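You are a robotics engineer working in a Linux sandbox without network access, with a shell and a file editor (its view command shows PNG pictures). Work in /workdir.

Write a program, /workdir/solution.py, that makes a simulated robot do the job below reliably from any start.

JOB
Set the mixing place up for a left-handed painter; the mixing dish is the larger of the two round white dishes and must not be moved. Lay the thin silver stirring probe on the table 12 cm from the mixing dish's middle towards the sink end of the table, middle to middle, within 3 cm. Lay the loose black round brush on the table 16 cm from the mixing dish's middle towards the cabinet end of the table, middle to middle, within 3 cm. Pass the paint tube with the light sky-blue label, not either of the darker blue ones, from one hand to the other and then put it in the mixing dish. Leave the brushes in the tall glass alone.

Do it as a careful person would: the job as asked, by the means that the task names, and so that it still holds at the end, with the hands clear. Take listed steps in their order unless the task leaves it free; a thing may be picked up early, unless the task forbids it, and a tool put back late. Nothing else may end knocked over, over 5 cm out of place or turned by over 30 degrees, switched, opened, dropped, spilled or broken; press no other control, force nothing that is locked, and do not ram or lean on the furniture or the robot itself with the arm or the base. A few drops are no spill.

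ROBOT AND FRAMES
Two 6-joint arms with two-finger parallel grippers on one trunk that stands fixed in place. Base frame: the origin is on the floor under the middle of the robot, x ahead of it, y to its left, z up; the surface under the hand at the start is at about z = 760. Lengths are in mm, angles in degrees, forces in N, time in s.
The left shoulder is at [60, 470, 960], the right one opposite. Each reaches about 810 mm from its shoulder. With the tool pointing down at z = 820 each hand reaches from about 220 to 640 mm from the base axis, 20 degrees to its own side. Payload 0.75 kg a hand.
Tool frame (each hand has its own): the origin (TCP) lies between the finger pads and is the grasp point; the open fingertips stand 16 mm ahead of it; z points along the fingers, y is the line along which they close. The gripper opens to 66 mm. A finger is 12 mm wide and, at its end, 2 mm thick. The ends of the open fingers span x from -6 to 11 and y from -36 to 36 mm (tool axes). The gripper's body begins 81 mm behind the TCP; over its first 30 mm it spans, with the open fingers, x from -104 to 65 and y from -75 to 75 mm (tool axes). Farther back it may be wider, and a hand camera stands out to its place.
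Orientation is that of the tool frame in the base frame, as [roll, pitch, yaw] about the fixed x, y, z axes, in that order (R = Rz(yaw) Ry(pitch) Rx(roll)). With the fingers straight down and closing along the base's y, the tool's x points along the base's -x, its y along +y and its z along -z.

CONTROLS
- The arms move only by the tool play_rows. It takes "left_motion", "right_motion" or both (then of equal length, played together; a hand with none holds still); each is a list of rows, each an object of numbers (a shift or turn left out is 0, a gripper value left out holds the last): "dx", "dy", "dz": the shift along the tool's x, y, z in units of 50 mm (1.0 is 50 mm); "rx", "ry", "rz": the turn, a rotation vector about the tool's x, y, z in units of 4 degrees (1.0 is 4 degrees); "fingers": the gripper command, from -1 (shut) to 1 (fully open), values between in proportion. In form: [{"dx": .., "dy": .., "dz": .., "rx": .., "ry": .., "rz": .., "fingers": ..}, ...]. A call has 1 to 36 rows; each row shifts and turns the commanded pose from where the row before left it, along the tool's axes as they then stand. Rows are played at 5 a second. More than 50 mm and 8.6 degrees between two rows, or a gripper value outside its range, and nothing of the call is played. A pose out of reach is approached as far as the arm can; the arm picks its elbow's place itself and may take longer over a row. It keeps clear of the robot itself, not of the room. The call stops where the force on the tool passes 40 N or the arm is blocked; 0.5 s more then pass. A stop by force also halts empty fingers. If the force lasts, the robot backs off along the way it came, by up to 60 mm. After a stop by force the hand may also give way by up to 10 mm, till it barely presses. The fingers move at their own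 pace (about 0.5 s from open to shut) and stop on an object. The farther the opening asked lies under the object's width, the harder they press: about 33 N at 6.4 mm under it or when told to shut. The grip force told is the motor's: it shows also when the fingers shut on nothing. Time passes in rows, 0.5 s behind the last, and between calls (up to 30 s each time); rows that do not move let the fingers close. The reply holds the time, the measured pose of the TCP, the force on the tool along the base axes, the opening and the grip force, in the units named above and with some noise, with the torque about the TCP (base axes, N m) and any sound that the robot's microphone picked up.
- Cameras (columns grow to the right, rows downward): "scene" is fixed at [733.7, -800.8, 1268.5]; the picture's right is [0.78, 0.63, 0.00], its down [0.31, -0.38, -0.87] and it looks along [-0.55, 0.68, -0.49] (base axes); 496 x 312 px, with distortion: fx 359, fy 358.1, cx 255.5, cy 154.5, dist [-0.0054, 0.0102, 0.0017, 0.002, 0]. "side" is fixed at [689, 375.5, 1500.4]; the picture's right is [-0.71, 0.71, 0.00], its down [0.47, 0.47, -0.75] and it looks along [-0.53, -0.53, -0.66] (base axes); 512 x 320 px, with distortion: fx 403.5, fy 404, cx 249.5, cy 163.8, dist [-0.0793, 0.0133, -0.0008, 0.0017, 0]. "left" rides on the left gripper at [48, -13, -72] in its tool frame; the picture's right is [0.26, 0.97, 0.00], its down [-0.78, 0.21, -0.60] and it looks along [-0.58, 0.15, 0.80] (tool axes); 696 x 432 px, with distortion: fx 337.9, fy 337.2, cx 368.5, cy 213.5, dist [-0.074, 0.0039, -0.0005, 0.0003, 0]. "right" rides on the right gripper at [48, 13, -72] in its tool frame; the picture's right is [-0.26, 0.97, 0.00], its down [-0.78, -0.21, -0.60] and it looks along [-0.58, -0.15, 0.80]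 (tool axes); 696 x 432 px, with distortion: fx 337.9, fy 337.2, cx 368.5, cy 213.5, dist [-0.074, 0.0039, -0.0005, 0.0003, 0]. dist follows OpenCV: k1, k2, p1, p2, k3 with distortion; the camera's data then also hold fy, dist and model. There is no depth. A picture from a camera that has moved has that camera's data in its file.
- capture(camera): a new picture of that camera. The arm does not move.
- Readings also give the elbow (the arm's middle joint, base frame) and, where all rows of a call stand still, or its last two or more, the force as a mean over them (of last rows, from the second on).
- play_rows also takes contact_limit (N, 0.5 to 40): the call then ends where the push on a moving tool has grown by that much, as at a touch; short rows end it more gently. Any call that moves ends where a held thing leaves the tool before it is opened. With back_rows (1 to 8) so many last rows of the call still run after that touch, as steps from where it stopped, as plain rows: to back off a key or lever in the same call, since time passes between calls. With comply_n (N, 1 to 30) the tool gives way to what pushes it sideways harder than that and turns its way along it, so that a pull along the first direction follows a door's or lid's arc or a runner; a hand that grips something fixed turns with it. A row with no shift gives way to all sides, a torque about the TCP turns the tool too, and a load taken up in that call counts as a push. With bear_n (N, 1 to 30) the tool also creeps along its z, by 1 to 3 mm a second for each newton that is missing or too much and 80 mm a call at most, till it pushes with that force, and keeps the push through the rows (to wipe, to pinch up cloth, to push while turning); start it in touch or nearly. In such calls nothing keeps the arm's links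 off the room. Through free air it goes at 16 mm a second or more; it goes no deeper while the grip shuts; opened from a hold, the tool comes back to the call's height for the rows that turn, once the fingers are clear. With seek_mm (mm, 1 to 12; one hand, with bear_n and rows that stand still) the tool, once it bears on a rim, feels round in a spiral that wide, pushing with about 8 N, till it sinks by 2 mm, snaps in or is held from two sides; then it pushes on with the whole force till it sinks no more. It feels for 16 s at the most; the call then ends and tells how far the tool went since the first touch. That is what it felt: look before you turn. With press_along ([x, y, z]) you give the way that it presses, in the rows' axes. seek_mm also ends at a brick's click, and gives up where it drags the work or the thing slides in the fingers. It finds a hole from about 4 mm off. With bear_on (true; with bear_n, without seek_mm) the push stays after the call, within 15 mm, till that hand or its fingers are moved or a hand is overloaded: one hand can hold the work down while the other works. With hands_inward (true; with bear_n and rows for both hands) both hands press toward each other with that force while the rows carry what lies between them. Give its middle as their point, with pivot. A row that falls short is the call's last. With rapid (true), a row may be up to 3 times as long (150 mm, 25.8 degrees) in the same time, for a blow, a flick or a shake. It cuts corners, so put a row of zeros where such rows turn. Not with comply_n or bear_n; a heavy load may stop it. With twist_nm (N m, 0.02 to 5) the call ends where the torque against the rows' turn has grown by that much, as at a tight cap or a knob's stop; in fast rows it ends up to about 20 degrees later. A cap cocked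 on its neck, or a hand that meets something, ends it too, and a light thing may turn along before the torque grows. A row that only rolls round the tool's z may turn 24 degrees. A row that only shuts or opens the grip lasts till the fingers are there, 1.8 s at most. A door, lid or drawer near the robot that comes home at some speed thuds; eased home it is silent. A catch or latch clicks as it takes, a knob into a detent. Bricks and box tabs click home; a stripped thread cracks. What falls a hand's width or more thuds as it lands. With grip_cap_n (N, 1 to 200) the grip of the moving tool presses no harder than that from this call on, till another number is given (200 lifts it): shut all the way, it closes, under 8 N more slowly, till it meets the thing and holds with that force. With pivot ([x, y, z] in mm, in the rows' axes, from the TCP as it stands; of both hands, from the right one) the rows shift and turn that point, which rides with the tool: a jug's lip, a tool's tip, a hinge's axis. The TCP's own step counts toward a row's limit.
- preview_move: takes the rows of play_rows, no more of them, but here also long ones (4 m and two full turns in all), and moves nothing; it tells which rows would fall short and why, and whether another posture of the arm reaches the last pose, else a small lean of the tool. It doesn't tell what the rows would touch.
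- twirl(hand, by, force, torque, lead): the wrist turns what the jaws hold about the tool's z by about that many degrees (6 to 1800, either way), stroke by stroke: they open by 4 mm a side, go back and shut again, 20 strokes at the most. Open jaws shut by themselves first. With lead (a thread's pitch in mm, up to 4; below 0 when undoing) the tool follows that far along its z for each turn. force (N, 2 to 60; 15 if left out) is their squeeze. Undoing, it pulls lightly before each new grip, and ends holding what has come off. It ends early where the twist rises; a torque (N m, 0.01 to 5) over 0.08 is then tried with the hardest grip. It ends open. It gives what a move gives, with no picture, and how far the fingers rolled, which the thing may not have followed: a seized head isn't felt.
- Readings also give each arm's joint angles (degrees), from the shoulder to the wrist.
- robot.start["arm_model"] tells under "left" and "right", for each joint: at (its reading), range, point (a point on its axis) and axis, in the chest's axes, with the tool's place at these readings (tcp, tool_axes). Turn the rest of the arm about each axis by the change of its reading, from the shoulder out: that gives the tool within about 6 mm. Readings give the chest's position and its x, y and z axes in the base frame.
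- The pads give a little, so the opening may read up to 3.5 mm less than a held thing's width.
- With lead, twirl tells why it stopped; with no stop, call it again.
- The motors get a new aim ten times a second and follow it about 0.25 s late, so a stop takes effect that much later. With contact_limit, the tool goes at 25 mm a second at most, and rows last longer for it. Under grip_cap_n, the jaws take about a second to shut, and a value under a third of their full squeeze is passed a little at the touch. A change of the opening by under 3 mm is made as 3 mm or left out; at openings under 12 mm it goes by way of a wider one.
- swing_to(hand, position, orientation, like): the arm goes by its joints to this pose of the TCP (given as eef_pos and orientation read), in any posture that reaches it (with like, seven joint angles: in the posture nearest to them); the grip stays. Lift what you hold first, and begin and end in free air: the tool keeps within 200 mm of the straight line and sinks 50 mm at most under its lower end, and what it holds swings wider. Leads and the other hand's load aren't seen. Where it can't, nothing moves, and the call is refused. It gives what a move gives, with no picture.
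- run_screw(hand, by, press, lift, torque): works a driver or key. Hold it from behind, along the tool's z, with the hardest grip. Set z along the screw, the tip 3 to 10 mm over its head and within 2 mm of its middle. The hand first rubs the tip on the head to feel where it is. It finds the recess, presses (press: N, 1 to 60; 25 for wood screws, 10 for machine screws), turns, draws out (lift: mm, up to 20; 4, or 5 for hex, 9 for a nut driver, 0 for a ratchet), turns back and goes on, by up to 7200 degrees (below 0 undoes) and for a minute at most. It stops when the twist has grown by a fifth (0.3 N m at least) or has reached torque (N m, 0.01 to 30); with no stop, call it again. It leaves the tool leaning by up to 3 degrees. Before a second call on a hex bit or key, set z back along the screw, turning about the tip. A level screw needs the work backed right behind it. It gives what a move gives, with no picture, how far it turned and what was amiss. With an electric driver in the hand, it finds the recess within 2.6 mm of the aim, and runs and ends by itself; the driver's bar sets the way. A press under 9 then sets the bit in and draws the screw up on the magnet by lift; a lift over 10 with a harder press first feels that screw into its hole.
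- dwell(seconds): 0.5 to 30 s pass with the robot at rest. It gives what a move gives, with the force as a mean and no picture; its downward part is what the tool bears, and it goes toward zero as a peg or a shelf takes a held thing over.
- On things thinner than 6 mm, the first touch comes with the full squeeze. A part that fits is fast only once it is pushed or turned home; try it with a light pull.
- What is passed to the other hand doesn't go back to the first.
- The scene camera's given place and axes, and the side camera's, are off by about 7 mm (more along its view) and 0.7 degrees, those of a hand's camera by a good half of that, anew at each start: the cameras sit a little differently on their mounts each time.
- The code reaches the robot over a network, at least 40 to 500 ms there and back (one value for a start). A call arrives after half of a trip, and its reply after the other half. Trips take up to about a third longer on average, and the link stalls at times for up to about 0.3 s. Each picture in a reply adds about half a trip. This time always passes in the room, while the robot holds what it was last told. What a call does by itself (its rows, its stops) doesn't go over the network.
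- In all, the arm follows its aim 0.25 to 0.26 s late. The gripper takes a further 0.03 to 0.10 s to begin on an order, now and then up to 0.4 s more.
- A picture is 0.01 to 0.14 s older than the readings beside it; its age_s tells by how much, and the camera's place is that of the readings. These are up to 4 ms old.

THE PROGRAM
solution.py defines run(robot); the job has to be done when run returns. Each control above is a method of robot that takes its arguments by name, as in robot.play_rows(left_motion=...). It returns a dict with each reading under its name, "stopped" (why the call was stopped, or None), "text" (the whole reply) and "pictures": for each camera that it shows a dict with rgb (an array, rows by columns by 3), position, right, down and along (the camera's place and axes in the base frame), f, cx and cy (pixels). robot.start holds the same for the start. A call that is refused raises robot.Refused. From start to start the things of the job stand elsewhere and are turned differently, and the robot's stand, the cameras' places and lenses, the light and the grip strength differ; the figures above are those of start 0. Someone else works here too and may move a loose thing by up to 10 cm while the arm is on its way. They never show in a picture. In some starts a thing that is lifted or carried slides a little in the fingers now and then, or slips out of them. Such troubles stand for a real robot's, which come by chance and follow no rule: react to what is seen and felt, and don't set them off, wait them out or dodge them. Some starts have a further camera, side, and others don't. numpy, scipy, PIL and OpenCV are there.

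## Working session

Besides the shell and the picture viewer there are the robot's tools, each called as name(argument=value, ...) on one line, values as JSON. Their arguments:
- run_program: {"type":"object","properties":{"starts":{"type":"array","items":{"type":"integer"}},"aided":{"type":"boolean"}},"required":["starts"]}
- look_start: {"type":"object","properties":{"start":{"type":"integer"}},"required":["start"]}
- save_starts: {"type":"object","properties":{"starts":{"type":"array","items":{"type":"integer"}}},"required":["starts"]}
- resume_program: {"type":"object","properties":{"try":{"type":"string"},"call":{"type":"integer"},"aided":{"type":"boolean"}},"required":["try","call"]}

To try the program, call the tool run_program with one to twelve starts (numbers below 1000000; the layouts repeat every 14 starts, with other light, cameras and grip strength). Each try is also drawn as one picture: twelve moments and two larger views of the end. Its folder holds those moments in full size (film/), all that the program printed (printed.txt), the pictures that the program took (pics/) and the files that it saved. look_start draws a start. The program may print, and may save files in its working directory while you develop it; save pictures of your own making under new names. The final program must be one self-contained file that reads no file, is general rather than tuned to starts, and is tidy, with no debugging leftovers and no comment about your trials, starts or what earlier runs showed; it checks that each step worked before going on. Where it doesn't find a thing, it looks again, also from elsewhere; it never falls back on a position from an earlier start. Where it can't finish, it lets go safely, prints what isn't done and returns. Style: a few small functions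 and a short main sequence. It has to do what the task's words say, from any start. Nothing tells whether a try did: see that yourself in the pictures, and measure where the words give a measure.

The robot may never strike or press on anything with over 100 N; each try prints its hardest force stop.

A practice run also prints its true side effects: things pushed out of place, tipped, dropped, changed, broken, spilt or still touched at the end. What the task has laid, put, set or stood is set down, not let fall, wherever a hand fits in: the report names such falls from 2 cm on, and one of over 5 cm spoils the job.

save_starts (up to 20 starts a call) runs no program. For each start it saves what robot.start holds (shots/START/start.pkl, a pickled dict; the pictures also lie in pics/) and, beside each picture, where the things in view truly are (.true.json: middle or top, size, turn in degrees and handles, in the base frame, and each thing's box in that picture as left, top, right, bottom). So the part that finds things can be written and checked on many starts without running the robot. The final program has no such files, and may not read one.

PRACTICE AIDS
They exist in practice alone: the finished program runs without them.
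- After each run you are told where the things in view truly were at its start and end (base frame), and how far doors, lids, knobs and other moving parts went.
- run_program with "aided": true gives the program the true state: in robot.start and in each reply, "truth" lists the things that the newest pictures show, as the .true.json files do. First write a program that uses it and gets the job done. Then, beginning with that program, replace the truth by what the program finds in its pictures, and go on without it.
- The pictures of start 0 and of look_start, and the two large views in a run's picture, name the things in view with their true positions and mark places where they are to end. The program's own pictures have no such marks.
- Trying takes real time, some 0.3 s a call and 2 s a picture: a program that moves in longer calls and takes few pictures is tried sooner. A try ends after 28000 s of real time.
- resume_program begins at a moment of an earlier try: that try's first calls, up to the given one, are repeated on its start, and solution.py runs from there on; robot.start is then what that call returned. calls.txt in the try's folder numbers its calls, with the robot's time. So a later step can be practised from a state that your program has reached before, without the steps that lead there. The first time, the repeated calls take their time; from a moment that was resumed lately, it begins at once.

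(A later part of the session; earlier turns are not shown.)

```bash
cd /workdir; cat src/a_head.py src/b_view.py src/c_find.py
```

```text
"""Set the mixing place up for a left-handed painter.

The mottled mat serves as a calibration target: every hand picture is registered on it, which gives
the true pose of the hand. Things are found in top-down warps of those pictures.
Lengths are in mm, angles in degrees, and all poses are true poses in the base frame.
"""
from collections import namedtuple
from functools import lru_cache, partial
from itertools import chain, product

import cv2
import numpy as np
from scipy import fft
from scipy.optimize import least_squares, minimize
from scipy.spatial.transform import Rotation

TABLE = 760.0
TIP = 16.0                                   # fingertips ahead of the TCP
OPEN = 66.0
FINGERTIP = np.array([3.5, 0.0, TIP])        # the middle of the fingers' ends, in the tool's axes
WORKPLACE = np.array([[205.0, -720.0], [640.0, 280.0]])
UP = np.array([0.0, 0.0, 1.0])
SINKWARD = np.array([0.0, 1.0])              # the sink is on the robot's left, the cabinet on its right


def log(*words): print(*[round(float(w), 2) if isinstance(w, (float, np.floating)) else w for w in words])  # DBG
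class Trouble(Exception):
    """A step did not work."""


class Lost(Trouble):
    """A thing is nowhere to be seen."""


# ---------------------------------------------------------------- geometry

def turn(vector):
    return Rotation.from_rotvec(vector, degrees=True).as_matrix()


def turn_of(matrix):
    return Rotation.from_matrix(matrix).as_rotvec(degrees=True)


def heading(angle):
    return np.array([np.cos(np.radians(angle)), np.sin(np.radians(angle))])


def bearing(vector):
    return np.degrees(np.arctan2(vector[1], vector[0]))


def wrap(angle):
    return (angle + 180) % 360 - 180


def attitude(yaw=0.0, tilt=0.0, spin=0.0):
    """Tool axes: fingers down, raised by tilt towards the heading yaw, then spun about themselves."""
    return turn([0, 0, yaw]) @ turn([0, -tilt, 0]) @ np.diag([-1.0, 1.0, -1.0]) @ turn([0, 0, spin])


class Chain:
    """Kinematics of one arm."""

    JOINTS = [0, 1, 3, 4, 5, 6]

    def __init__(self, model, chest):
        self.zero, self.limits, points, axes = (
            np.array(model[key], float)[self.JOINTS] for key in ("at", "range", "point", "axis"))
        self.points = points + chest
        self.axes = axes / np.linalg.norm(axes, axis=1, keepdims=True)
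        self.tcp = np.array(model["tcp"]) + chest
        self.tool = Rotation.from_matrix(np.transpose(model["tool_axes"])).as_matrix()
        self.shoulder = self.points[1]
        self.hand_length = np.linalg.norm(self.tcp - self.points[4])

    def forward(self, joints):
        """Position, axes and Jacobian (mm and degrees per degree) of the tool."""
        rot, shift, axes, points = np.eye(3), np.zeros(3), [], []
        for axis, point, step in zip(self.axes, self.points, turn(self.axes * (joints - self.zero)[:, None])):
            axes.append(rot @ axis)
            points.append(rot @ point + shift)
            shift, rot = shift + rot @ (point - step @ point), rot @ step
        tcp = rot @ self.tcp + shift
        return tcp, rot @ self.tool, np.vstack([np.radians(np.cross(axes, tcp - points)).T, np.transpose(axes)])

    def stretch(self, position, axes):
        """Distance from the shoulder to the wrist."""
        return np.linalg.norm(position - self.hand_length * axes[:, 2] - self.shoulder)

    def inverse(self, position, axes):
        """Joint angles for a pose, with the elbow up and the wrist bent downwards, or None."""
        if self.stretch(position, axes) > 600:
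            return None
        azimuth = bearing(position - self.hand_length * axes[:, 2] - self.shoulder)
        joints = np.array([azimuth * self.axes[0, 2], 10.0, 90.0, 0.0, 80.0, 0.0])
        start, first, _ = self.forward(joints)
        swing = np.cross(first[:, 2], axes[:, 2])
        swing *= np.degrees(np.arccos(np.clip(first[:, 2] @ axes[:, 2], -1, 1))) / (np.linalg.norm(swing) + 1e-9)
        spin = turn_of((turn(swing) @ first).T @ axes)
        for part in np.minimum(np.arange(1, 13) / 8, 1):
            now, now_axes, jacobian = self.forward(joints)
            aim = turn(swing * part) @ first @ turn(spin * part)
            miss = np.r_[start + part * (position - start) - now, turn_of(aim @ now_axes.T)]
            joints = joints + np.linalg.lstsq(jacobian, miss, rcond=None)[0]
        joints[5] = wrap(joints[5])
        within = np.all((joints > self.limits[:, 0] + 4) & (joints < self.limits[:, 1] - 4))
        return joints if within and np.abs(miss).max() < 0.5 else None


# ---------------------------------------------------------------- pictures

MAT_COLOUR = np.array([41.0, 100.0, 104.0], np.float32)     # every picture is balanced to show the mat like this


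def saturation(rgb):
    """How teal each pixel is; shadows leave this unchanged."""
    level = (rgb[..., 1] + rgb[..., 2]) / 2
    return (level - rgb[..., 0]) / (level + 2)


def grow(mask, radius):
    disc = cv2.getStructuringElement(cv2.MORPH_ELLIPSE, (2 * radius + 1, 2 * radius + 1))
    return cv2.dilate(mask.astype(np.uint8), disc) > 0


def smooth(image, sigma, weight=None):
    if weight is None:
        return cv2.GaussianBlur(image.astype(np.float32), (0, 0), sigma)
    return smooth(image * weight, sigma) / (smooth(weight, sigma) + 1e-6)


def plane(corner, shape, step, z):
    """Points of a level grid: rows run along x, columns along y."""
    rows, columns = np.indices(shape, np.float32)
    return np.dstack([corner[0] + step * rows, corner[1] + step * columns, np.full(shape, z, np.float32)])


def camera_axes(picture):
    return Rotation.from_matrix(np.transpose([picture["right"], picture["down"], picture["along"]])).as_matrix()


@lru_cache(maxsize=12)
def balanced(view):
    rgb = smooth(view.picture["rgb"], 0.7)
    likely = (saturation(rgb) > 0.4) & (rgb[..., 1] > 35)
    return rgb * MAT_COLOUR / np.median(rgb[likely], axis=0) if likely.mean() > 0.03 else rgb


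def tealness(view):
    """1 on the mat, 0 on grey things."""
    return saturation(smooth(balanced(view), 1.0)) / saturation(MAT_COLOUR)


class View:
    """A hand picture with the error of the hand's pose as read (shift of the TCP and turn about it)."""

    def __init__(self, arm, picture):
        self.arm, self.picture, self.joints = arm, picture, arm.joints()
        self.jacobian, self.given = arm.chain.forward(self.joints)[2], camera_axes(picture)
        self.tool = self.given @ arm.camera_axes.T
        self.tcp = picture["position"] - self.tool @ arm.camera_place
        self.error, self.texture, self.fingers = np.zeros(6), None, None
        if arm.gap() < OPEN - 3:
            self.fingers = grow(~grow((tealness(self) > 0.5) | (balanced(self)[..., 1] > 80), 3), 6)

    def camera(self):
        rot = turn(self.error[3:])
        lever = self.picture["position"] + self.tool @ self.arm.mount - self.tcp
        return self.tcp + self.error[:3] + rot @ lever, rot @ self.given

    def lens(self, points):
        """Pixels of points given in the camera's axes."""
        picture = self.picture
        k1, k2, p1, p2 = picture["dist"][:4]
        x, y = np.moveaxis(points[..., :2] / np.maximum(points[..., 2:], 1e-3), -1, 0)
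        x, y = np.clip(x, -1.6, 1.6), np.clip(y, -1.6, 1.6)
        r2 = x * x + y * y
        gain = 1 + k1 * r2 + k2 * r2 * r2
        u = (x * gain + 2 * p1 * x * y + p2 * (r2 + 2 * x * x)) * picture["f"] + picture["cx"]
        v = (y * gain + 2 * p2 * x * y + p1 * (r2 + 2 * y * y)) * picture["fy"] + picture["cy"]
        return np.stack([u, v], -1).astype(np.float32)

    def pixels(self, points):
        place, axes = self.camera()
        return self.lens((points - place) @ axes)

    def warp(self, points, *images):
        """Sample images at a grid of points; the first result marks the points that are well seen."""
        place, _ = self.camera()
        pixels = self.pixels(points)
        fingers = self.arm.fingers if self.fingers is None else self.fingers
        seen = cv2.remap((~fingers).astype(np.float32), pixels, None, cv2.INTER_LINEAR) > 0.99
        seen &= np.linalg.norm(points - place, axis=-1) < 2.4 * (place[2] - points[..., 2])
        return [seen] + [cv2.remap(image, pixels, None, cv2.INTER_LINEAR) for image in images]


def calibrate_fingers(arm, views):
    """Find the open fingers in the pictures, and from their tips the camera's place on the hand."""
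    scenery = np.percentile([np.maximum(tealness(v), (balanced(v)[..., 1] - 50) / 80) for v in views], 70, axis=0)
    view = views[0]
    corners = np.array([[8.7, -OPEN / 2, TIP - 1], [8.7, OPEN / 2, TIP - 1]])
    in_camera = lambda shift: (corners - shift - arm.camera_place) @ arm.camera_axes
    fingers, tips = np.zeros(scenery.shape, bool), []
    for side, (u, v) in zip((-1, 1), view.lens(in_camera(np.zeros(3))).astype(int)):
        root = np.s_[v + 40:v + 90, u + 60 * side - 25:u + 60 * side + 25]
        shade = np.percentile(scenery[root], 40)
        labels = cv2.connectedComponents(grow(~grow(scenery > 0.6 * max(shade, 0) + 0.45, 1), 1).astype(np.uint8))[1]
        finger = labels == np.bincount(labels[root].ravel(), labels[root].ravel() > 0).argmax()
        rows, columns = np.nonzero(finger)
        pointing = -side * columns * (0.6 if side == arm.side else 1.0) - rows
        pointing[np.hypot(columns - u, rows - v) > 75] = -np.inf
        best = pointing >= pointing.max() - 1.5
        tips.append([columns[best].mean(), rows[best].mean()])
        fingers |= finger
    misfit = lambda shift: np.r_[(view.lens(in_camera(shift)) - tips).ravel(), shift / 8]
    fit = least_squares(misfit, np.full(3, 0.5), diff_step=0.05)
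    arm.mount, arm.fingers = fit.x, grow(fingers, 4)
    return np.abs(fit.fun).max() < 6 and np.abs(fit.x).max() < 10


# ---------------------------------------------------------------- true poses, from the mat's mottling

Texture = namedtuple("Texture", "image mat error camera")


class Atlas:
    """All hand pictures, registered on each other, and what they tell about the arms' errors."""

    STEP = 2.0
    GRID = plane((160, -860), (360, 640), STEP, TABLE)
    JOINT_SPREAD = np.array([0.9, 0.4, 0.4, 3.0, 1.8, 1.8])
    SMOOTH_SPREAD = np.array([1.5, 1.5, 1.5, 0.25, 0.25, 0.25])
    LOOSE_SPREAD = np.array([0.7, 0.7, 0.7, 0.12, 0.12, 0.12])

    def __init__(self):
        self.views, self.links, self.weights = [], {}, np.zeros(0)
        self.prior = np.zeros((0, 0))

    def covariance(self, arm, joints, jacobian):
        """Of the pose error at a posture with that of every view: joint offsets plus a smooth rest."""
        blocks = [np.zeros((6, 0))]
        for view in self.views:
            near = np.exp(-0.5 * np.sum(((joints - view.joints) / [40, 30, 40, 60, 50, 120]) ** 2))
            block = jacobian * self.JOINT_SPREAD ** 2 @ view.jacobian.T + np.diag(near * self.SMOOTH_SPREAD ** 2)
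            blocks.append(block * (view.arm is arm))
        return np.hstack(blocks)

    def error(self, arm, joints):
        return self.covariance(arm, joints, arm.chain.forward(joints)[2]) @ self.weights

    def mottling(self, view):
        """The mat's texture seen from above, where it is visible, and the camera pose that was assumed."""
        if view.texture is None or np.abs((view.error - view.texture.error) / self.SMOOTH_SPREAD).max() > 1.2:
            teal, (_, green, blue) = tealness(view), cv2.split(balanced(view))
            tint = smooth(blue / (green + 1), 1.5) - MAT_COLOUR[2] / MAT_COLOUR[1]
            other = (teal < 0.68) | (green < 22) | (np.abs(tint) > 0.15)
            seen, teal, mat = view.warp(self.GRID, teal, (~grow(other, 4)).astype(np.float32))
            mat = (seen & (mat > 0.99)).astype(np.float32)
            image = np.clip(smooth(teal, 1, mat) - smooth(teal, 5, mat), -0.06, 0.06) * mat
            view.texture = Texture(image, mat, view.error, view.camera())
        return view.texture

    def match(self, first, second, reach, half=13):
        """Pairs of points where patches of two textures agree with one homography."""
        cover = np.minimum(*(cv2.blur(texture.mat, (2 * half + 1,) * 2) for texture in (first, second)))
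        padded = np.pad(second.image, reach)
        pairs = []
        for i, j in np.argwhere(cover[half:-half:half, half:-half:half] > 0.7) * half:
            size = 2 * half + 1
            fit = cv2.matchTemplate(padded[i:i + size + 2 * reach, j:j + size + 2 * reach],
                                    first.image[i:i + size, j:j + size], cv2.TM_CCOEFF_NORMED)
            _, peak, _, (column, row) = cv2.minMaxLoc(fit)
            if peak > 0.55 and 0 < min(row, column) and max(row, column) < 2 * reach:
                low, high = fit[[row - 1, row], [column, column - 1]], fit[[row + 1, row], [column, column + 1]]
                shift = np.array([row, column]) - reach + (low - high) / (2 * (low + high - 2 * peak) - 1e-9)
                point = self.GRID[i + half, j + half]
                pairs.append([point, point + np.r_[shift * self.STEP, 0]])
        if len(pairs) < 7:
            return None
        pairs = np.array(pairs)
        _, agree = cv2.findHomography(pairs[:, 0, :2].copy(), pairs[:, 1, :2].copy(), cv2.RANSAC, 2.0)
        return pairs[agree[:, 0] > 0] if agree is not None and agree.sum() >= 7 else None

    def link(self, index, reach):
        """Match one view with the earlier ones that share the most mat with it."""
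        mine = self.mottling(self.views[index])
        shared = [np.vdot(mine.mat, other.texture.mat) for other in self.views[:index]]
        for other in np.argsort(shared)[::-1][:4]:
            theirs = self.mottling(self.views[other])
            pairs = self.match(mine, theirs, reach)
            self.links.pop((index, other), None)
            if pairs is not None:
                self.links[index, other] = [(pairs[:, k] - place) @ axes
                                            for k, (place, axes) in enumerate((mine.camera, theirs.camera))]

    @staticmethod
    def landing(view, camera, rays):
        """Where rays meet the table, and the derivatives of that and of the camera's height by the error."""
        place, axes = camera
        rays = rays @ axes.T
        points = place + rays * (TABLE - place[2]) / rays[:, 2:]
        levers = np.vstack([points, place]) - view.tcp - view.error[:3]
        spins = np.radians(np.cross(np.eye(3), levers[:, None])).transpose(0, 2, 1)
        motion = np.concatenate([np.broadcast_to(np.eye(3), spins.shape), spins], axis=2)
        slope = motion[:-1, :2] - (rays[:, :2] / rays[:, 2:])[:, :, None] * motion[:-1, 2:]
        return points[:, :2].ravel(), slope.reshape(-1, 6), motion[-1, 2]

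    def adjust(self):
        """Gauss-Newton steps on the errors of all views."""
        stiffness = np.linalg.inv(self.prior)
        errors = np.concatenate([view.error for view in self.views])
        for tolerance in (50, 10, 3, 2):
            normal, gradient = stiffness.copy(), stiffness @ errors
            cameras = [view.camera() for view in self.views]
            for pair, rays in self.links.items():
                (a, slope_a, rise_a), (b, slope_b, rise_b) = (
                    self.landing(self.views[k], cameras[k], ray) for k, ray in zip(pair, rays))
                height = sum(cameras[k][0][2] - TABLE for k in pair)
                noise = height / 600
                miss = (a - b) / noise
                slope = np.hstack([slope_a, -slope_b]) / noise - np.outer(miss, np.r_[rise_a, rise_b]) / height
                trusted = slope.T / (1 + (miss / tolerance) ** 2)
                cells = np.concatenate([np.arange(6) + 6 * k for k in pair])
                normal[np.ix_(cells, cells)] += trusted @ slope
                gradient[cells] += trusted @ miss
            errors = errors - np.linalg.solve(normal, gradient)
            for view, error in zip(self.views, errors.reshape(-1, 6)):
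                view.error = error
        self.weights = stiffness @ errors

    def add(self, view):
        view.error = self.error(view.arm, view.joints)
        known = sum(self.views[index].arm is view.arm for index in {pair[0] for pair in self.links})
        self.views.append(view)
        row = self.covariance(view.arm, view.joints, view.jacobian)
        self.prior = np.block([[self.prior, row[:, :-6].T], [row[:, :-6], row[:, -6:] + np.diag(self.LOOSE_SPREAD ** 2)]])
        for reach in (32, 10, 4) if known < 3 else (10, 4):
            self.link(len(self.views) - 1, reach)
            self.adjust()


# ---------------------------------------------------------------- finding things

MAT, WOOD, DARK, LIGHT, SKY = range(5)


def ramp(value, low, high):
    return np.clip((value - low) / (high - low), 0, 1)


@lru_cache(maxsize=12)
def colours(view):
    """For each pixel, its shares in the five kinds of colour."""
    red, green, blue = cv2.split(balanced(view) + 1)
    hue = (green - red) / np.maximum(blue - red, 1)
    sky = ramp(hue, 0.35, 0.5) * ramp(hue, 0.84, 0.76) * ramp(1 - red / blue, 0.12, 0.24) * ramp(blue, 60, 90)
    teal = saturation(balanced(view))
    nearby = np.clip(cv2.morphologyEx(smooth(teal, 2), cv2.MORPH_CLOSE, np.ones((25, 25))), 0.3, 0.62)
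    mat = ramp(teal / nearby, 0.5, 0.8) * ramp(green, 15, 30) * ramp(hue, 0.4, 0.6) * (1 - sky)
    wood = ramp(blue / red, 0.84, 0.72) * ramp(red, 35, 55) * (1 - sky - mat)
    light = ramp(green, 45, 85) * (1 - sky - mat - wood)
    return [mat, wood, 1 - sky - mat - wood - light, light, sky]


def mosaic(views, corner, shape, step, z):
    """The colours on a level grid, each point from the nearest view that shows it; all zero where none does."""
    grid = plane(corner, shape, step, z)
    result, nearest = np.zeros((*shape, 5), np.float32), np.full(shape, np.inf)
    for view in views:
        seen, *shares = view.warp(grid, *colours(view))
        distance = np.linalg.norm(grid - view.camera()[0], axis=-1)
        better = seen & (distance < nearest)
        result[better], nearest[better] = np.dstack(shares)[better], distance[better]
    return result


Place = namedtuple("Place", "middle angle")
Fit = namedtuple("Fit", "place misfit seen")


def spread(place, points):
    """Points given along and across a place, on the table."""
    ahead = heading(place.angle)
    return place.middle + np.asarray(points) @ [ahead, [-ahead[1], ahead[0]]]


class Thing:
    """How a thing looks from above, and where and how widely it is gripped.

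    The outline gives half widths along the thing. Each stretch of it has a weight, and tells how badly
    each kind of colour fits there (0 to 1; kinds left out do not fit at all).
    """

    UNSEEN = 0.25

    def __init__(self, name, height, outline, stretches, tolerance, grips=(), opening=0):
        self.name, self.z, self.tolerance, self.grips, self.opening = name, TABLE + height, tolerance, grips, opening
        self.outline = np.transpose(outline)
        self.half_length, self.half_width = self.outline.max(axis=1)
        self.radius = int(self.half_length) + 12
        along, across = np.indices((2 * self.radius + 1,) * 2) - self.radius
        inside = (np.abs(across) <= self.half_width_at(along)) & (np.abs(along) <= self.half_length)
        parts = [(inside & (along >= low) & (along < high), weight, fits) for low, high, weight, fits in stretches]
        parts.append((grow(inside, 9) & ~grow(inside, 2), 0.75, {MAT: 0, WOOD: 0.15, DARK: 0.5}))
        parts.append(((np.abs(across) <= 2) & (np.abs(along) > self.half_length + 1), 0.25, {MAT: 0, WOOD: 0}))
        self.costs = np.zeros((*inside.shape, 5), np.float32)
        for mask, weight, fits in parts:
            self.costs[mask] += np.array([fits.get(kind, 1) - self.UNSEEN for kind in range(5)]) * weight / mask.sum()
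        used = self.costs.any(axis=2)
        self.points, self.point_costs = np.c_[along[used], across[used]], self.costs[used]

    def half_width_at(self, along):
        return np.interp(along, *self.outline)

    def border(self, place):
        along = np.linspace(-self.half_length, self.half_length, 25)
        across = self.half_width_at(along)
        return spread(place, np.c_[np.r_[along, along[::-1]], np.r_[across, -across[::-1]]])

    def rough_places(self, image, corner, step, count=3):
        """The places where the look fits best, at any angle."""
        size = 2 * int(self.radius / step) + 1
        shape = [cv2.getOptimalDFTSize(side + size) for side in image.shape[:2]]
        spectrum = fft.rfft2(image, shape, axes=(0, 1))
        costs = cv2.GaussianBlur(self.costs, (0, 0), step / 2) * step ** 2
        best, angles = np.zeros(image.shape[:2], np.float32), np.zeros(image.shape[:2])
        for angle in np.arange(0, 360, 360 if self.half_length == self.half_width else 360 / self.half_length):
            transform = cv2.getRotationMatrix2D((self.radius,) * 2, angle + 180, 1 / step)
            kernel = cv2.warpAffine(costs, transform + [0, 0, size // 2 - self.radius], (size, size))
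            cost = fft.irfft2((spectrum * fft.rfft2(kernel, shape, axes=(0, 1))).sum(axis=2), shape)
            cost = cost[size // 2:, size // 2:][:best.shape[0], :best.shape[1]]
            angles[cost < best], best = angle, np.minimum(best, cost)
        places, margin = [], int(self.radius / step)
        best[:margin], best[-margin:], best[:, :margin], best[:, -margin:] = 1, 1, 1, 1
        for _ in range(count):
            cell = np.unravel_index(best.argmin(), best.shape)
            places.append(Place(corner + step * np.array(cell), angles[cell]))
            cv2.circle(best, cell[::-1], int(25 / step), 1.0, -1)
        return places

    def fit(self, views, place, z=None):
        """Refine a place; also gives the misfit (0 to 2) of what is seen of the thing, and the share seen."""
        corner = place.middle - self.radius - 15
        image = mosaic(views, corner, (2 * self.radius + 31,) * 2, 1.0, z or self.z)
        layers = [smooth(image[..., kind], 0.8) for kind in range(5)]

        moved = lambda change: Place(place.middle + change[:2], wrap(place.angle + change[2] * 57 / self.half_length))

        def sample(change):
            cells = spread(moved(change), self.points) - corner
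            return np.hstack([cv2.remap(layer, cells[:, None, ::-1].astype(np.float32), None, cv2.INTER_LINEAR)
                              for layer in layers])

        best = minimize(lambda change: np.vdot(sample(change), self.point_costs), np.zeros(3), method="Nelder-Mead",
                        options={"initial_simplex": np.vstack([np.zeros(3), 3 * np.eye(3)]), "xatol": 0.15, "fatol": 1e-3})
        seen = sample(best.x).sum(axis=1) @ np.ptp(self.point_costs, axis=1) / 2
        return Fit(moved(best.x), best.fun / max(seen, 1e-3) + 2 * self.UNSEEN, seen)

    def find(self, views, low, high, share=0.85, step=2.5):
        """The thing's place within a rectangle of the table, or None."""
        low, high = np.maximum(low, WORKPLACE[0]), np.minimum(high, WORKPLACE[1])
        corner = low - self.radius
        image = mosaic(views, corner, tuple(((high + self.radius - corner) / step).astype(int)), step, self.z)
        image[..., MAT] += 1 - image.sum(axis=2)
        fits = [self.fit(views, Place(place.middle, place.angle + flip))
                for place in self.rough_places(image, corner, step) for flip in (0, 180)]
        self.fits = fits  # DBG
        fits = [fit for fit in fits if fit.seen > share and fit.misfit < self.tolerance]
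        return min(fits, key=lambda fit: fit.misfit).place if fits else None


DISH = Thing("mixing dish", 25, [(52 * np.cos(angle), 52 * np.sin(angle)) for angle in np.linspace(np.pi, 0, 41)],
             [(-53, 53, 1.0, {LIGHT: 0, SKY: 0})], tolerance=0.4)
PROBE = Thing("stirring probe", 3.5, [(-70, 2.5), (20, 2.5), (30, 1), (70, 0.5)],
              [(-70, 25, 0.8, {LIGHT: 0, SKY: 0.2, DARK: 0.7}), (25, 71, 0.2, {LIGHT: 0, SKY: 0.2, DARK: 0.7})],
              tolerance=0.35, grips=(-10, -22, 4, -34, -46, -58), opening=30)
BRUSH = Thing("round brush", 4, [(-91, 1.2), (-20, 3.2), (45, 3.5), (80, 3), (91, 1)],
              [(-91, 42, 0.7, {DARK: 0, LIGHT: 0.6}), (44, 72, 0.15, {LIGHT: 0}), (74, 92, 0.15, {WOOD: 0, LIGHT: 0.2})],
              tolerance=0.38, grips=(5, 18, -10, 30, -25, -40), opening=30)
TUBE = Thing("sky-blue tube", 8, [(-40, 14.5), (-36, 14.5), (-25, 12), (0, 10.5), (25, 9.5), (27, 6), (32, 6), (33, 8), (40, 8)],
             [(-40, 0, 0.5, {LIGHT: 0, SKY: 0.7}), (13, 24, 0.35, {SKY: 0, LIGHT: 0.8}), (26, 41, 0.15, {LIGHT: 0, DARK: 0.3})],
             tolerance=0.5, grips=(16, -18), opening=46)
GOALS = {PROBE: 120, BRUSH: -160}       # from the dish's middle towards the sink
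```

```bash
cd /workdir; cat src/d_arm.py src/e_cell.py
```

```text
# ---------------------------------------------------------------- arms

def row(shift, spin=(0, 0, 0)):
    return dict(zip(("dx", "dy", "dz", "rx", "ry", "rz"), map(float, [*np.divide(shift, 50), *np.divide(spin, 4)])))


class Arm:
    """One arm, moved to true poses."""

    def __init__(self, robot, name, atlas, readings):
        self.robot, self.name, self.atlas, self.readings = robot, name, atlas, readings
        self.side = 1 if name == "left" else -1
        self.chain = Chain(robot.start["arm_model"][name], np.array(robot.start["chest position"]))
        picture, (position, axes) = robot.start["pictures"][name], self.read_pose()
        self.camera_place, self.camera_axes = (picture["position"] - position) @ axes, axes.T @ camera_axes(picture)
        self.mount, self.fingers, self.load = np.zeros(3), None, None

    def read(self, key):
        return np.array(self.readings[f"{self.name}_{key}"], float)

    def joints(self):
        return self.read("joint angles")[Chain.JOINTS]

    def read_pose(self):
        return self.read("eef_pos"), Rotation.from_euler("xyz", self.read("orientation"), degrees=True).as_matrix()

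    def pose(self):
        (position, axes), error = self.read_pose(), self.atlas.error(self, self.joints())
        return position + error[:3], turn(error[3:]) @ axes

    def gap(self):
        return float(self.read("finger_gap"))

    def reaches(self, position, axes):
        return self.chain.inverse(position, axes) is not None

    def rows(self, position, axes, step=45.0, swivel=8.0):
        """Rows along a straight line, on which the wrist turns the way that its joints allow."""
        start, first = self.read_pose()
        now, goal = self.joints(), self.chain.inverse(position, axes)
        if goal is None:
            raise Trouble(f"the {self.name} hand cannot reach {np.round(position)}")
        error = self.atlas.error(self, goal)
        position, axes = position - error[:3], turn(-error[3:]) @ axes
        natural = lambda part: self.chain.forward(now + part * (goal - now))[1]
        early, late = turn_of(first @ natural(0).T), turn_of(axes @ natural(1).T)
        count = int(np.linalg.norm(position - start) / step) + 1
        while True:
            path = [turn(early + part * (late - early)) @ natural(part) for part in np.linspace(0, 1, count + 1)]
            turns = np.array([turn_of(a.T @ b) for a, b in zip(path, path[1:])])
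            sharpest = np.linalg.norm(turns, axis=1).max()
            if sharpest <= swivel:
                break
            count = int(count * sharpest / swivel) + 1
        return [row((position - start) @ frame / count, spin) for frame, spin in zip(path, turns)]

    def play(self, rows, **options):
        """Play rows; returns why they were stopped, if they were."""
        for first in range(0, len(rows), 36):
            self.readings.update(self.robot.play_rows(**{f"{self.name}_motion": rows[first:first + 36]}, **options))
            if self.readings["stopped"]:
                log("stopped", self.name, self.readings["stopped"], self.pose()[0])  # DBG
                return self.readings["stopped"]
        return None

    def may_go(self, position, axes):
        """Whether the robot's own body leaves room for this move."""
        reply = self.robot.preview_move(**{f"{self.name}_motion": self.rows(position, axes, swivel=12)})
        if "every row is in reach" not in reply["text"]: log("preview", position, reply["text"])  # DBG
        return "every row is in reach" in reply["text"]

    def miss(self, position, axes):
        now, now_axes = self.pose()
        return max(np.linalg.norm(position - now), 2 * np.linalg.norm(turn_of(axes @ now_axes.T)))

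    def move(self, position, axes, within=25.0, step=45.0):
        """Go to a pose, and correct for the arm's trailing until it is near enough."""
        for _ in range(4):
            if self.miss(position, axes) < within:
                return
            stopped = self.play(self.rows(position, axes, step))
            if stopped:
                raise Trouble(f"the {self.name} hand was stopped: {stopped}")
        if self.miss(position, axes) > within + 8:
            raise Trouble(f"the {self.name} hand does not get to {np.round(position)}")

    def rise(self, height):
        """Lift the fingertips straight up to at least this height over the table."""
        position, axes = self.pose()
        clearance = (position + axes @ FINGERTIP)[2] - TABLE
        if clearance < 25:
            # The shoulder sticks longest; if the wrist moved with it, it would sweep the fingers sideways.
            lift = self.chain.forward(self.joints())[2][:, 1]
            self.play([row(*1.8 * np.sign(lift[2]) * lift.reshape(2, 3) @ axes)] * 2)
            log("   lift", self.pose()[0] - position)  # DBG
        if clearance < height:
            self.move(position + (height + 4 - clearance) * UP, axes, within=6, step=25)

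    def approach(self, position, axes, near, way=UP, free=28.0):
        """Come onto a pose from one way, slowly and guarded at the end; tells whether it got that near."""
        self.move(position + free * way, axes, within=4, step=15)
        left = np.inf
        for _ in range(4):
            self.play(self.rows(position, axes, step=5), contact_limit=18)
            before, left = left, (self.pose()[0] - position) @ way
            log("   approach", self.name, self.pose()[0] - position, self.read("ft_force"))  # DBG
            if left < near or before - left < 1.5 and self.read("ft_force") @ way > 10:
                break
        if not self.readings["stopped"]:
            self.play([row(way @ self.pose()[1] * np.clip(left + 2, 0, 7))])
            log("   eased", self.pose()[0] - position, self.read("ft_force"))  # DBG
        return left < near

    def open(self, gap):
        self.play([{"fingers": 2 * gap / OPEN - 1}])

    def snap(self):
        return View(self, self.robot.capture(camera=self.name)["pictures"][self.name])


# ---------------------------------------------------------------- looking

def gaze(arm, point, yaw, tilt, distance):
    """The pose from which the camera sees a point of the table between the open fingers."""
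    axes, sight = attitude(yaw, tilt), np.array([-8.0, 0, TIP]) - arm.camera_place
    return np.r_[point, TABLE] - axes @ (arm.camera_place + sight * distance / np.linalg.norm(sight)), axes


class Cell:
    """The two arms, and what they have seen of the table."""

    SURVEY = {"left": [(300, 110, 960, 0, -15), (280, 0, 930, 0, -5), (290, 60, 960, -45, -10), (300, 160, 960, -60, -15)],
              "right": [(290, -90, 960, 45, -10), (310, -200, 1000, 0, -22), (315, -330, 1000, 0, -27),
                        (315, -460, 1000, 0, -27), (315, -590, 1000, 0, -27)]}
    CORNER, SHAPE, STEP = np.array([100.0, -850.0]), (330, 640), 2.0

    def __init__(self, robot):
        self.robot, self.atlas, readings = robot, Atlas(), dict(robot.start)
        self.left, self.right = self.arms = [Arm(robot, name, self.atlas, readings) for name in ("left", "right")]
        self.places, self.ground = {}, np.zeros((*self.SHAPE, 5), np.float32)
        self.latest = []            # the views in which a thing was last found
        self.receiver = None        # the arm that the tube has been passed to

    def other(self, arm):
        return self.right if arm is self.left else self.left

    def nearer(self, point):
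        return self.left if point[1] > 0 else self.right

    def goal(self, rod):
        return self.places[DISH].middle + GOALS[rod] * SINKWARD

    def see(self, arm):
        view = arm.snap()
        self.atlas.add(view)
        return view

    def stand_by(self, arm):
        """Take an arm out of the other's way, to where it has the dish in view."""
        dish = self.places[DISH].middle if DISH in self.places else np.array([380.0, 0.0])
        distance = 105 + max(290 - arm.side * dish[1], 260) / 0.77
        arm.rise(80)
        arm.move(*gaze(arm, dish, -90 * arm.side, 18, min(distance, 620)), within=40)

    def survey(self, shift=(0, 0, 0)):
        """Look over the whole work place with both hands."""
        views = []
        for arm in self.arms:
            if self.other(arm).pose()[0][1] * arm.side > -250:
                self.stand_by(self.other(arm))
            arm.rise(80)
            own = []
            for *position, yaw, tilt in self.SURVEY[arm.name]:
                pose = np.add(position, shift), attitude(yaw, tilt)
                if arm.reaches(*pose):
                    arm.move(*pose, within=35)
                    own.append(arm.snap())
            if arm.fingers is None and not calibrate_fingers(arm, own):
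                arm.mount = np.zeros(3)
            log("mount", arm.name, arm.mount)  # DBG
            for view in own:
                self.atlas.add(view)
            views += own
        for thing in (DISH, PROBE, BRUSH, TUBE):
            place = thing.find(views, *WORKPLACE)
            log("survey", thing.name, place and (place.middle, round(place.angle)), [round(float(f.misfit), 2) for f in thing.fits if f.seen > .8])  # DBG
            if place:
                self.places[thing] = place
        self.remember(views)

    def look(self, arm, point, yaw):
        """A picture of a point of the table from close above, along a heading if the arm can do that."""
        outward = bearing(point - arm.chain.shoulder[:2])
        ways = [*product((yaw, outward), (-20, -8, 5, -32), [270]), (outward, 15, 300), (outward, 25, 360), (outward, 30, 450)]
        for pose in (gaze(arm, point, *way) for way in ways):
            if pose[0][0] > 200 and arm.chain.stretch(*pose) < 580 and arm.reaches(*pose):
                arm.rise(80)
                arm.move(*pose)
                break
        return self.see(arm)

    def locate(self, thing):
        """Find a thing anew: where it was, then round about, then anywhere."""
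        last, views = self.places.get(thing), []
        if last:
            arm = self.nearer(last.middle)
            self.stand_by(self.other(arm))
            outward = bearing(last.middle - arm.chain.shoulder[:2])
            yaw = outward if thing is DISH else outward + wrap(2 * (last.angle - outward)) / 2
            for shift in ((0, 0), (0, 90), (0, -90), (-90, 0), (90, 0)):
                views.append(self.look(arm, np.clip(last.middle + shift, *WORKPLACE), yaw))
                place, misfit, seen = thing.fit(views, last)
                log("locate", thing.name, place.middle, place.angle, misfit, seen)  # DBG
                if misfit > thing.tolerance / 2 or seen < 0.85:
                    place = thing.find(views, last.middle - 150, last.middle + 150)
                    log("  find", place and (place.middle, round(place.angle)), [(round(float(f.misfit), 2), round(float(f.seen), 2)) for f in thing.fits])  # DBG
                if place:
                    self.places[thing] = place
                    self.remember(views)
                    return place
            del self.places[thing]
        for shift in ((0, 0, 0), (50, 60, -20)):
            self.survey(shift)
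            if thing in self.places:
                return self.places[thing]
        raise Lost(f"the {thing.name} is not to be seen")

    def dish_stays(self, arm):
        """Let an arm that stands by look at the dish; false if that shows it in another place."""
        last = self.places[DISH]
        self.stand_by(arm)
        views = [self.see(arm)]
        place, misfit, seen = DISH.fit(views, last)
        log("dish", arm.name, place.middle, misfit, seen)  # DBG
        if misfit > DISH.tolerance or seen < 0.6:
            place = DISH.find(views, last.middle - 150, last.middle + 150, share=0.5) or last
        self.places[DISH] = place
        return np.linalg.norm(place.middle - last.middle) < 8

    # ------------------------------------------------------------ free space

    def cells(self, points):
        return np.clip(np.round((points - self.CORNER) / self.STEP).astype(int), 0, np.subtract(self.SHAPE, 1))

    def footprint(self, thing):
        mask = np.zeros(self.SHAPE, np.uint8)
        cv2.fillPoly(mask, [self.cells(thing.border(self.places[thing]))[:, ::-1].astype(np.int32)], 1)
        return mask > 0

    def remember(self, views):
        """Note what lies on the table apart from the things of the job."""
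        self.latest = views
        fresh = mosaic(views, self.CORNER, self.SHAPE, self.STEP, TABLE + 4)
        known = self.ground.any(axis=2)
        steep = np.zeros(self.SHAPE, bool)
        for view in views:
            place, _ = view.camera()
            steep |= np.linalg.norm(plane(self.CORNER, self.SHAPE, self.STEP, TABLE) - place, axis=2) < 1.4 * (place[2] - TABLE)
        update = fresh.any(axis=2) & (steep | ~known)
        for thing in self.places:
            fresh[grow(self.footprint(thing), int(4 + (thing.z - TABLE) / 2.5))] = np.eye(5)[MAT]
        self.ground[update] = fresh[update]

    def room(self, without, free_kinds):
        """A function that gives the least distance from points of the table to anything but one thing."""
        taken = smooth(self.ground[..., free_kinds].sum(axis=2), 1) < 0.4
        for thing in self.places:
            if thing is not without:
                taken |= grow(self.footprint(thing), 3 * (thing is DISH))
        distance = self.STEP * (cv2.distanceTransform((~taken).astype(np.uint8), cv2.DIST_L2, 3)
                                - cv2.distanceTransform(taken.astype(np.uint8), cv2.DIST_L2, 3))
        return lambda points: distance[tuple(self.cells(points).T)].min()
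```

```bash
cd /workdir; cat src/f_handle.py src/g_job.py
```

```text
# ---------------------------------------------------------------- picking up and laying down

# A grip: where along the thing, the hand's heading to it, its tilt, and how much deeper than a table allows.
Grip = namedtuple("Grip", "thing offset flip tilt depth", defaults=[0])
Plan = namedtuple("Plan", "cost arm grip place lean height", defaults=[0, 2])

REACH = 585.0
CARRY = 70.0            # height of the fingertips on the way; clears the dish even when the arm sags
HOVER = 33.0


@lru_cache(maxsize=None)
def gripping(grip, lean):
    """The hand's pose on a thing that lies along x with its middle at the origin."""
    axes, tilt = turn([lean, 0, 0]) @ attitude(grip.flip, grip.tilt), np.radians(grip.tilt)
    depth = grip.depth + (grip.thing.z - TABLE - 6 * abs(np.sin(tilt)) - 0.1 * abs(lean)) / np.cos(tilt)
    return np.array([grip.offset, 0, 0]) + depth * axes[:, 2] - axes @ FINGERTIP, axes


def hand_pose(grip, place, lean=0):
    (position, axes), (cos, sin) = gripping(grip, lean), heading(place.angle)
    rot = np.array([[cos, -sin, 0], [sin, cos, 0], [0, 0, 1]])
    return np.r_[place.middle, grip.thing.z] + rot @ position, rot @ axes


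def finger_prints(grip, place, opening):
    return spread(place, [(grip.offset + along, side * across) for along, side, across in
                          product((-10, 0, 10), (-1, 1), (grip.thing.half_width + 2, opening / 2 + 2, opening / 2 + 8))])


def awkwardness(arm, grip, place, lean=0):
    """A cost for stretching the arm and twisting its wrist; infinite out of reach."""
    position, axes = hand_pose(grip, place, lean)
    stretch = arm.chain.stretch(position + 45 * UP, axes)
    twist = abs(wrap(place.angle + grip.flip - bearing(position - arm.chain.shoulder)))
    if stretch > REACH or twist > 160:
        return np.inf
    return max(0, stretch - 550) / 8 + max(0, twist - 80) / 12 + abs(lean) / 2


def pick_plans(arm, thing, place, room):
    """Ways for an arm to grip a thing, the best first."""
    plans = []
    for (rank, offset), flip, tilt in product(enumerate(thing.grips), (0, 180), (0, -12, 12, -24, 24, 35)):
        grip = Grip(thing, offset, flip, tilt)
        cost = awkwardness(arm, grip, place)
        if cost < np.inf:
            cramp = max(0, 8 - room(finger_prints(grip, place, thing.opening)))
            plans.append(Plan(cost + rank / 2 + abs(tilt) / 3 + 1.5 * cramp, arm, grip, place))
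    return sorted(plans, key=lambda plan: plan.cost)


def lay_plan(arm, grip, places, room):
    """The best of several (cost, place) to lay a gripped thing on, or None."""
    plans = []
    for cost, place in places:
        strain, lean = min((awkwardness(arm, grip, place, lean), lean) for lean in (0, -7, 7, -14, 14))
        if strain < np.inf:
            cramp = max(0, 10 - room(finger_prints(grip, place, 2 * grip.thing.half_width + 14)))
            plans.append(Plan(cost + strain + cramp, arm, grip, place, lean))
    return min(plans, key=lambda plan: plan.cost, default=None)


def free_places(thing, spots, room):
    """Of (cost, middle) those with room for the thing, as (cost, place), the best first."""
    places = []
    for (cost, middle), angle in product(spots, range(-180, 180, 15)):
        place = Place(middle, angle)
        clear = room(thing.border(place))
        if clear > 4:
            places.append((cost + max(0, 22 - clear) / 2 + min(abs(angle), 40 + abs(wrap(2 * angle)) / 2) / 10, place))
    return sorted(places, key=lambda entry: entry[0])


def goal_places(thing, goal, room):
    spots = [(0, goal)] + [(radius / 1.5, goal + radius * heading(angle)) for radius in (9, 16) for angle in range(0, 360, 45)]
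    return free_places(thing, spots, room)[:120]


def relay_plan(cell, arm):
    """A place for an arm's load where the other arm can take it."""
    grip, thing, taker = arm.load, arm.load.thing, cell.other(arm)
    room = cell.room(thing, [MAT])
    spots = [np.array(spot, float) for spot in product(range(270, 480, 20), range(-140, 141, 20))]
    far = lambda spot: sum(max(0, np.linalg.norm(spot - each.chain.shoulder[:2]) - 545) for each in cell.arms) / 4
    plans = []
    for entry in free_places(thing, [(far(spot) + max(0, 330 - spot[0]) / 10, spot) for spot in spots], room):
        plan = lay_plan(arm, grip, [entry], room)
        taking = plan and pick_plans(taker, thing, plan.place, room)
        if taking:
            plans.append(plan._replace(cost=plan.cost + taking[0].cost))
        if len(plans) > 40:
            break
    return min(plans, key=lambda plan: plan.cost, default=None)


def aside_plan(cell, arm):
    """A place nearby for an arm's load, off the rods' goals."""
    thing, below = arm.load.thing, arm.pose()[0][:2]
    room = cell.room(thing, [MAT])
    spots = [np.array(spot, float) for spot in product(range(280, 500, 30), range(-600, 160, 30))]
    spots = [(np.linalg.norm(spot - below) / 20, spot) for spot in spots
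             if all(np.linalg.norm(spot - cell.goal(rod)) > 75 for rod in GOALS)]
    return lay_plan(arm, arm.load, free_places(thing, spots, room)[:400], room)


def holds(arm, thing):
    return 1.5 < arm.gap() < 2 * thing.half_width + 5


def check_load(arm):
    log("gap", arm.name, arm.gap())  # DBG
    if not holds(arm, arm.load.thing):
        raise Trouble(f"the {arm.load.thing.name} slipped out")


def pick(cell, plan):
    """Grip a thing, after a last look from just above it, and lift it."""
    arm, grip, thing = plan.arm, plan.grip, plan.grip.thing
    log("pick", arm.name, thing.name, grip[1:], plan.cost)  # DBG
    position, axes = hand_pose(grip, plan.place)
    arm.move(position + 80 * UP, axes)
    arm.move(position + 45 * UP, axes, within=8)
    place, misfit, seen = thing.fit([cell.see(arm)], plan.place)
    log("close", place.middle - plan.place.middle, place.angle - plan.place.angle, misfit, seen)  # DBG
    drift, ahead = place.middle - plan.place.middle, heading(place.angle)
    if misfit > thing.tolerance + 0.1 or seen < 0.3 or np.linalg.norm(drift) > 15:
        raise Trouble(f"the {thing.name} is no longer where it was")
    position, axes = hand_pose(grip, Place(place.middle - (drift @ ahead) * ahead, place.angle))
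    arm.open(thing.opening)
    if not arm.approach(position + (2 if thing is TUBE else -1.5) * UP, axes, near=5.5):
        raise Trouble(f"something is in the way of the fingers at the {thing.name}")
    arm.open(0)
    log("gap", arm.gap(), arm.read("finger_force"))  # DBG
    if not holds(arm, thing):
        raise Trouble(f"the fingers missed the {thing.name}")
    arm.load = grip
    arm.rise(CARRY)
    arm.snap()  # DBG
    check_load(arm)


def fetch(cell, thing, suits=lambda arm, grip: True):
    """Pick a thing up, if possible in a way that suits what follows; gives the arm that holds it."""
    room = cell.room(thing, [MAT, WOOD])
    plans = sorted((plan for arm in cell.arms for plan in pick_plans(arm, thing, cell.places[thing], room)[:24]),
                   key=lambda plan: plan.cost)
    for plan in chain((plan for plan in plans if plan.cost < 30 and suits(plan.arm, plan.grip)), plans):
        cell.stand_by(cell.other(plan.arm))
        if plan.arm.may_go(*hand_pose(plan.grip, plan.place)):
            pick(cell, plan)
            return plan.arm
    raise Trouble(f"the {thing.name} is out of reach")


def carry(plan):
    """Bring the load to just above its place."""
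    if not plan:
        raise Trouble("there is no free place in reach")
    position, axes = hand_pose(plan.grip, plan.place, plan.lean)
    log("carry", plan.arm.name, plan.place.middle, plan.place.angle, plan.lean, plan.cost)  # DBG
    plan.arm.rise(CARRY)
    plan.arm.move(position + (CARRY + 5) * UP, axes, within=15, step=35)
    plan.arm.move(position + (plan.height + HOVER) * UP, axes, within=8, step=25)
    plan.arm.snap()  # DBG
    check_load(plan.arm)


def lower(plan):
    """Lower the load onto its place; tells whether it got there."""
    position, axes = hand_pose(plan.grip, plan.place, plan.lean)
    return plan.arm.approach(position + plan.height * UP, axes, near=8)


def release(cell, arm, place):
    arm.open(min(arm.gap() + 12, OPEN))
    if arm.load:
        cell.places[arm.load.thing], arm.load = place, None
    arm.rise(CARRY)
    arm.open(OPEN)


def deliver(cell, planner):
    """Carry a load to a place that depends on the dish's, and set it down if the dish is still seen there."""
    for _ in range(3):
        plan = planner()
        carry(plan)
        if cell.dish_stays(cell.other(plan.arm)):
            if not lower(plan):
                raise Trouble(f"something lies where the {plan.grip.thing.name} should go")
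            return release(cell, plan.arm, plan.place)
    raise Trouble("the mixing dish does not stay in one place")


def empty_hands(cell):
    """Lay aside whatever is held, and open and lift the hands."""
    for arm in cell.arms:
        if arm.load and holds(arm, arm.load.thing):
            cell.stand_by(cell.other(arm))
            plan = aside_plan(cell, arm)
            carry(plan)
            lower(plan)
            release(cell, arm, plan.place)
        elif arm.gap() < OPEN - 3:
            release(cell, arm, Place(np.clip(arm.pose()[0][:2], *WORKPLACE), 0.0))


# ---------------------------------------------------------------- the two rods

def rod_is_laid(cell, rod):
    miss = cell.locate(rod).middle - cell.goal(rod)
    log("== rod", rod.name, miss)  # DBG
    return np.linalg.norm(miss) < 20


def move_rod(cell, rod):
    """Lay a rod at its goal, or else where the other arm can take it there."""
    for thing in set(cell.places) - {DISH, rod}:
        if np.linalg.norm(thing.border(cell.places[thing]) - cell.goal(rod), axis=1).min() < 16:
            cell.locate(thing)
            fetch(cell, thing)
            return empty_hands(cell)

    def goal_plan(arm, grip):
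        """Only the arm on the goal's side of the dish lays a rod there."""
        if arm.side * GOALS[rod] > 0:
            room = cell.room(rod, [MAT])
            return lay_plan(arm, grip, goal_places(rod, cell.goal(rod), room), room)
        return None

    arm = fetch(cell, rod, goal_plan)
    deliver(cell, lambda: goal_plan(arm, arm.load) or relay_plan(cell, arm))


# ---------------------------------------------------------------- the tube

Meeting = namedtuple("Meeting", "giving take turned")

OVER = turn([180, 0, 0])                    # the second hand takes the tube from its other side


def on_frame(grip, middle, frame):
    """The hand's pose on a thing with this middle and these axes."""
    position, axes = gripping(grip, 0)
    return middle + frame @ position, frame @ axes


def held_frame(arm):
    """The middle and the axes of an arm's load."""
    (position, axes), (offset, turned) = arm.pose(), gripping(arm.load, 0)
    frame = axes @ turned.T
    return position - frame @ offset, frame


def backed(pose, distance):
    return pose[0] - distance * pose[1][:, 2], pose[1]


def dish_plan(cell, arm, grip):
    """How an arm lays the tube in the dish, pointing away from its shoulder if it can, or None."""
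    dish = cell.places[DISH].middle
    outward = bearing(dish - arm.chain.shoulder[:2]) - grip.flip
    places = [(abs(skew) / 20, Place(dish, outward + skew)) for skew in range(-180, 180, 30)]
    plan = lay_plan(arm, grip, places, lambda points: np.inf)
    return plan and plan._replace(height=15)


def meeting(cell, giver, grip):
    """Poses for passing the tube, upright over free table and with the hands facing each other, or None."""
    taker, free = cell.other(giver), -np.sign(grip.offset)
    takes = [Grip(TUBE, sum(TUBE.grips) - grip.offset, 180 if free > 0 else 0, tilt, 6) for tilt in (25, 32, 39, 46)]
    plans = [plan for plan in (dish_plan(cell, taker, take) for take in takes) if plan]
    if not plans:
        return None
    take, room = min(plans, key=lambda plan: plan.cost + plan.grip.tilt / 10).grip, cell.room(TUBE, [MAT])
    cost = lambda x, y, yaw, incline: (
        max(0, 60 - room(np.array([[x, y]]))) / 5 + max(0, 120 - np.linalg.norm((x, y) - cell.places[DISH].middle)) / 10
        + abs(x - 370) / 50 + abs(yaw) / 10 + abs(incline - take.tilt / 2) / 10)
    ways = product(range(290, 491, 40), (-50, -90), (0, -20, 20), (0, 12, 24, 36))
    for x, y, yaw, incline in sorted(ways, key=lambda way: cost(*way)):
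        _, top, up = (turn([0, 0, yaw]) @ turn([giver.side * incline, 0, 0]) * [1, giver.side, free]).T
        middle, frame = np.array([x, y, TABLE + 165]), np.column_stack([up, np.cross(top, up), top])
        giving, taking = on_frame(grip, middle, frame), on_frame(take, middle, frame @ OVER)
        position, axes = hand_pose(take, Place(middle[:2], bearing(middle - taker.chain.shoulder) - take.flip))
        poses = [(giver, giving), (giver, backed(giving, 70)), (taker, taking), (taker, backed(taking, 110)),
                 (taker, (position + 100 * UP, axes))]
        if all(arm.reaches(*pose) and pose[1][2, 2] < 0.05 for arm, pose in poses):
            log("meeting", x, y, yaw, incline, take.tilt, grip[1:]) if giver.load else 0  # DBG
            return Meeting(giving, take, poses[-1][1])
    return None


def hand_over(cell, giver, meet):
    """Pass the tube to the other hand."""
    taker = leaving = cell.other(giver)
    giver.rise(120)
    giver.move(*meet.giving, within=4)
    cell.see(giver)
    check_load(giver)
    middle, frame = held_frame(giver)
    log("held", middle, frame[:, 0])  # DBG
    position, axes = taking = on_frame(meet.take, middle, frame @ OVER)
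    try:
        for distance, within in ((110, 25), (60, 5)):
            taker.move(*backed(taking, distance), within)
            cell.see(taker)
        taker.approach(position, axes, near=3, way=-axes[:, 2])
        taker.snap()  # DBG
        taker.open(0)
        if not holds(taker, TUBE):
            raise Trouble("the second hand missed the tube")
        leaving, giver.load, taker.load, cell.receiver = giver, None, meet.take, taker
    finally:
        leaving.open(OPEN)
        leaving.move(*backed(leaving.pose(), 70), within=15, step=20)
        cell.stand_by(leaving)
    check_load(taker)
    taker.move(*meet.turned)
    cell.see(taker)
    check_load(taker)


def tube_is_in_dish(cell, tube):
    """Whether the tube has been passed, and its sky-blue band shows inside the dish."""
    if cell.receiver:
        dish = cell.locate(DISH).middle
        sky = mosaic(cell.latest, dish - 45, (91, 91), 1.0, TABLE + 20)[..., SKY]
        area = sky[np.hypot(*(np.indices(sky.shape) - 45)) < 42].sum()
        log("== tube sky", area)  # DBG
        return area > 60
    return False


def move_tube(cell, tube):
    """Pick the tube up, pass it to the other hand unless that is done, and lay it in the dish."""
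    cell.locate(tube)
    direct = lambda arm, grip: arm is cell.receiver and dish_plan(cell, arm, grip)
    again = any(direct(plan.arm, plan.grip) for arm in cell.arms
                for plan in pick_plans(arm, tube, cell.places[tube], lambda points: np.inf))
    arm = fetch(cell, tube, direct if again else partial(meeting, cell))
    if not direct(arm, arm.load):
        meet = meeting(cell, arm, arm.load)
        if not meet:
            return deliver(cell, lambda: relay_plan(cell, arm))
        hand_over(cell, arm, meet)
    deliver(cell, lambda: dish_plan(cell, cell.receiver, cell.receiver.load))


# ---------------------------------------------------------------- the job

STEPS = [(PROBE, rod_is_laid, move_rod), (BRUSH, rod_is_laid, move_rod), (TUBE, tube_is_in_dish, move_tube)]
GOES = 8


def work_on(cell, thing, is_done, move):
    """Move a thing until it is seen to be in place; gives the number of goes that took, or GOES if it failed."""
    for go in range(GOES):
        try:
            empty_hands(cell)
            if DISH not in cell.places:
                cell.locate(DISH)
            if is_done(cell, thing):
                return go
            move(cell, thing)
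        except (Trouble, cell.robot.Refused) as trouble:
            print(f"{thing.name}: {trouble}")
            if isinstance(trouble, Lost):
                break
    return GOES


def run(robot):
    cell, failed = Cell(robot), []
    for _ in range(3):
        goes = {step[0]: work_on(cell, *step) for step in STEPS if step[0] not in failed}
        log("goes", list(goes.values()))  # DBG
        failed += [thing for thing, count in goes.items() if count == GOES]
        if not any(goes.values()):
            break
    try:
        empty_hands(cell)
        for arm in cell.arms:
            cell.stand_by(arm)
    except (Trouble, robot.Refused) as trouble:
        print(f"The hands are not clear: {trouble}")
    print("Not in place: " + ", ".join(thing.name for thing in failed) if failed else "The mixing place is set up.")
```

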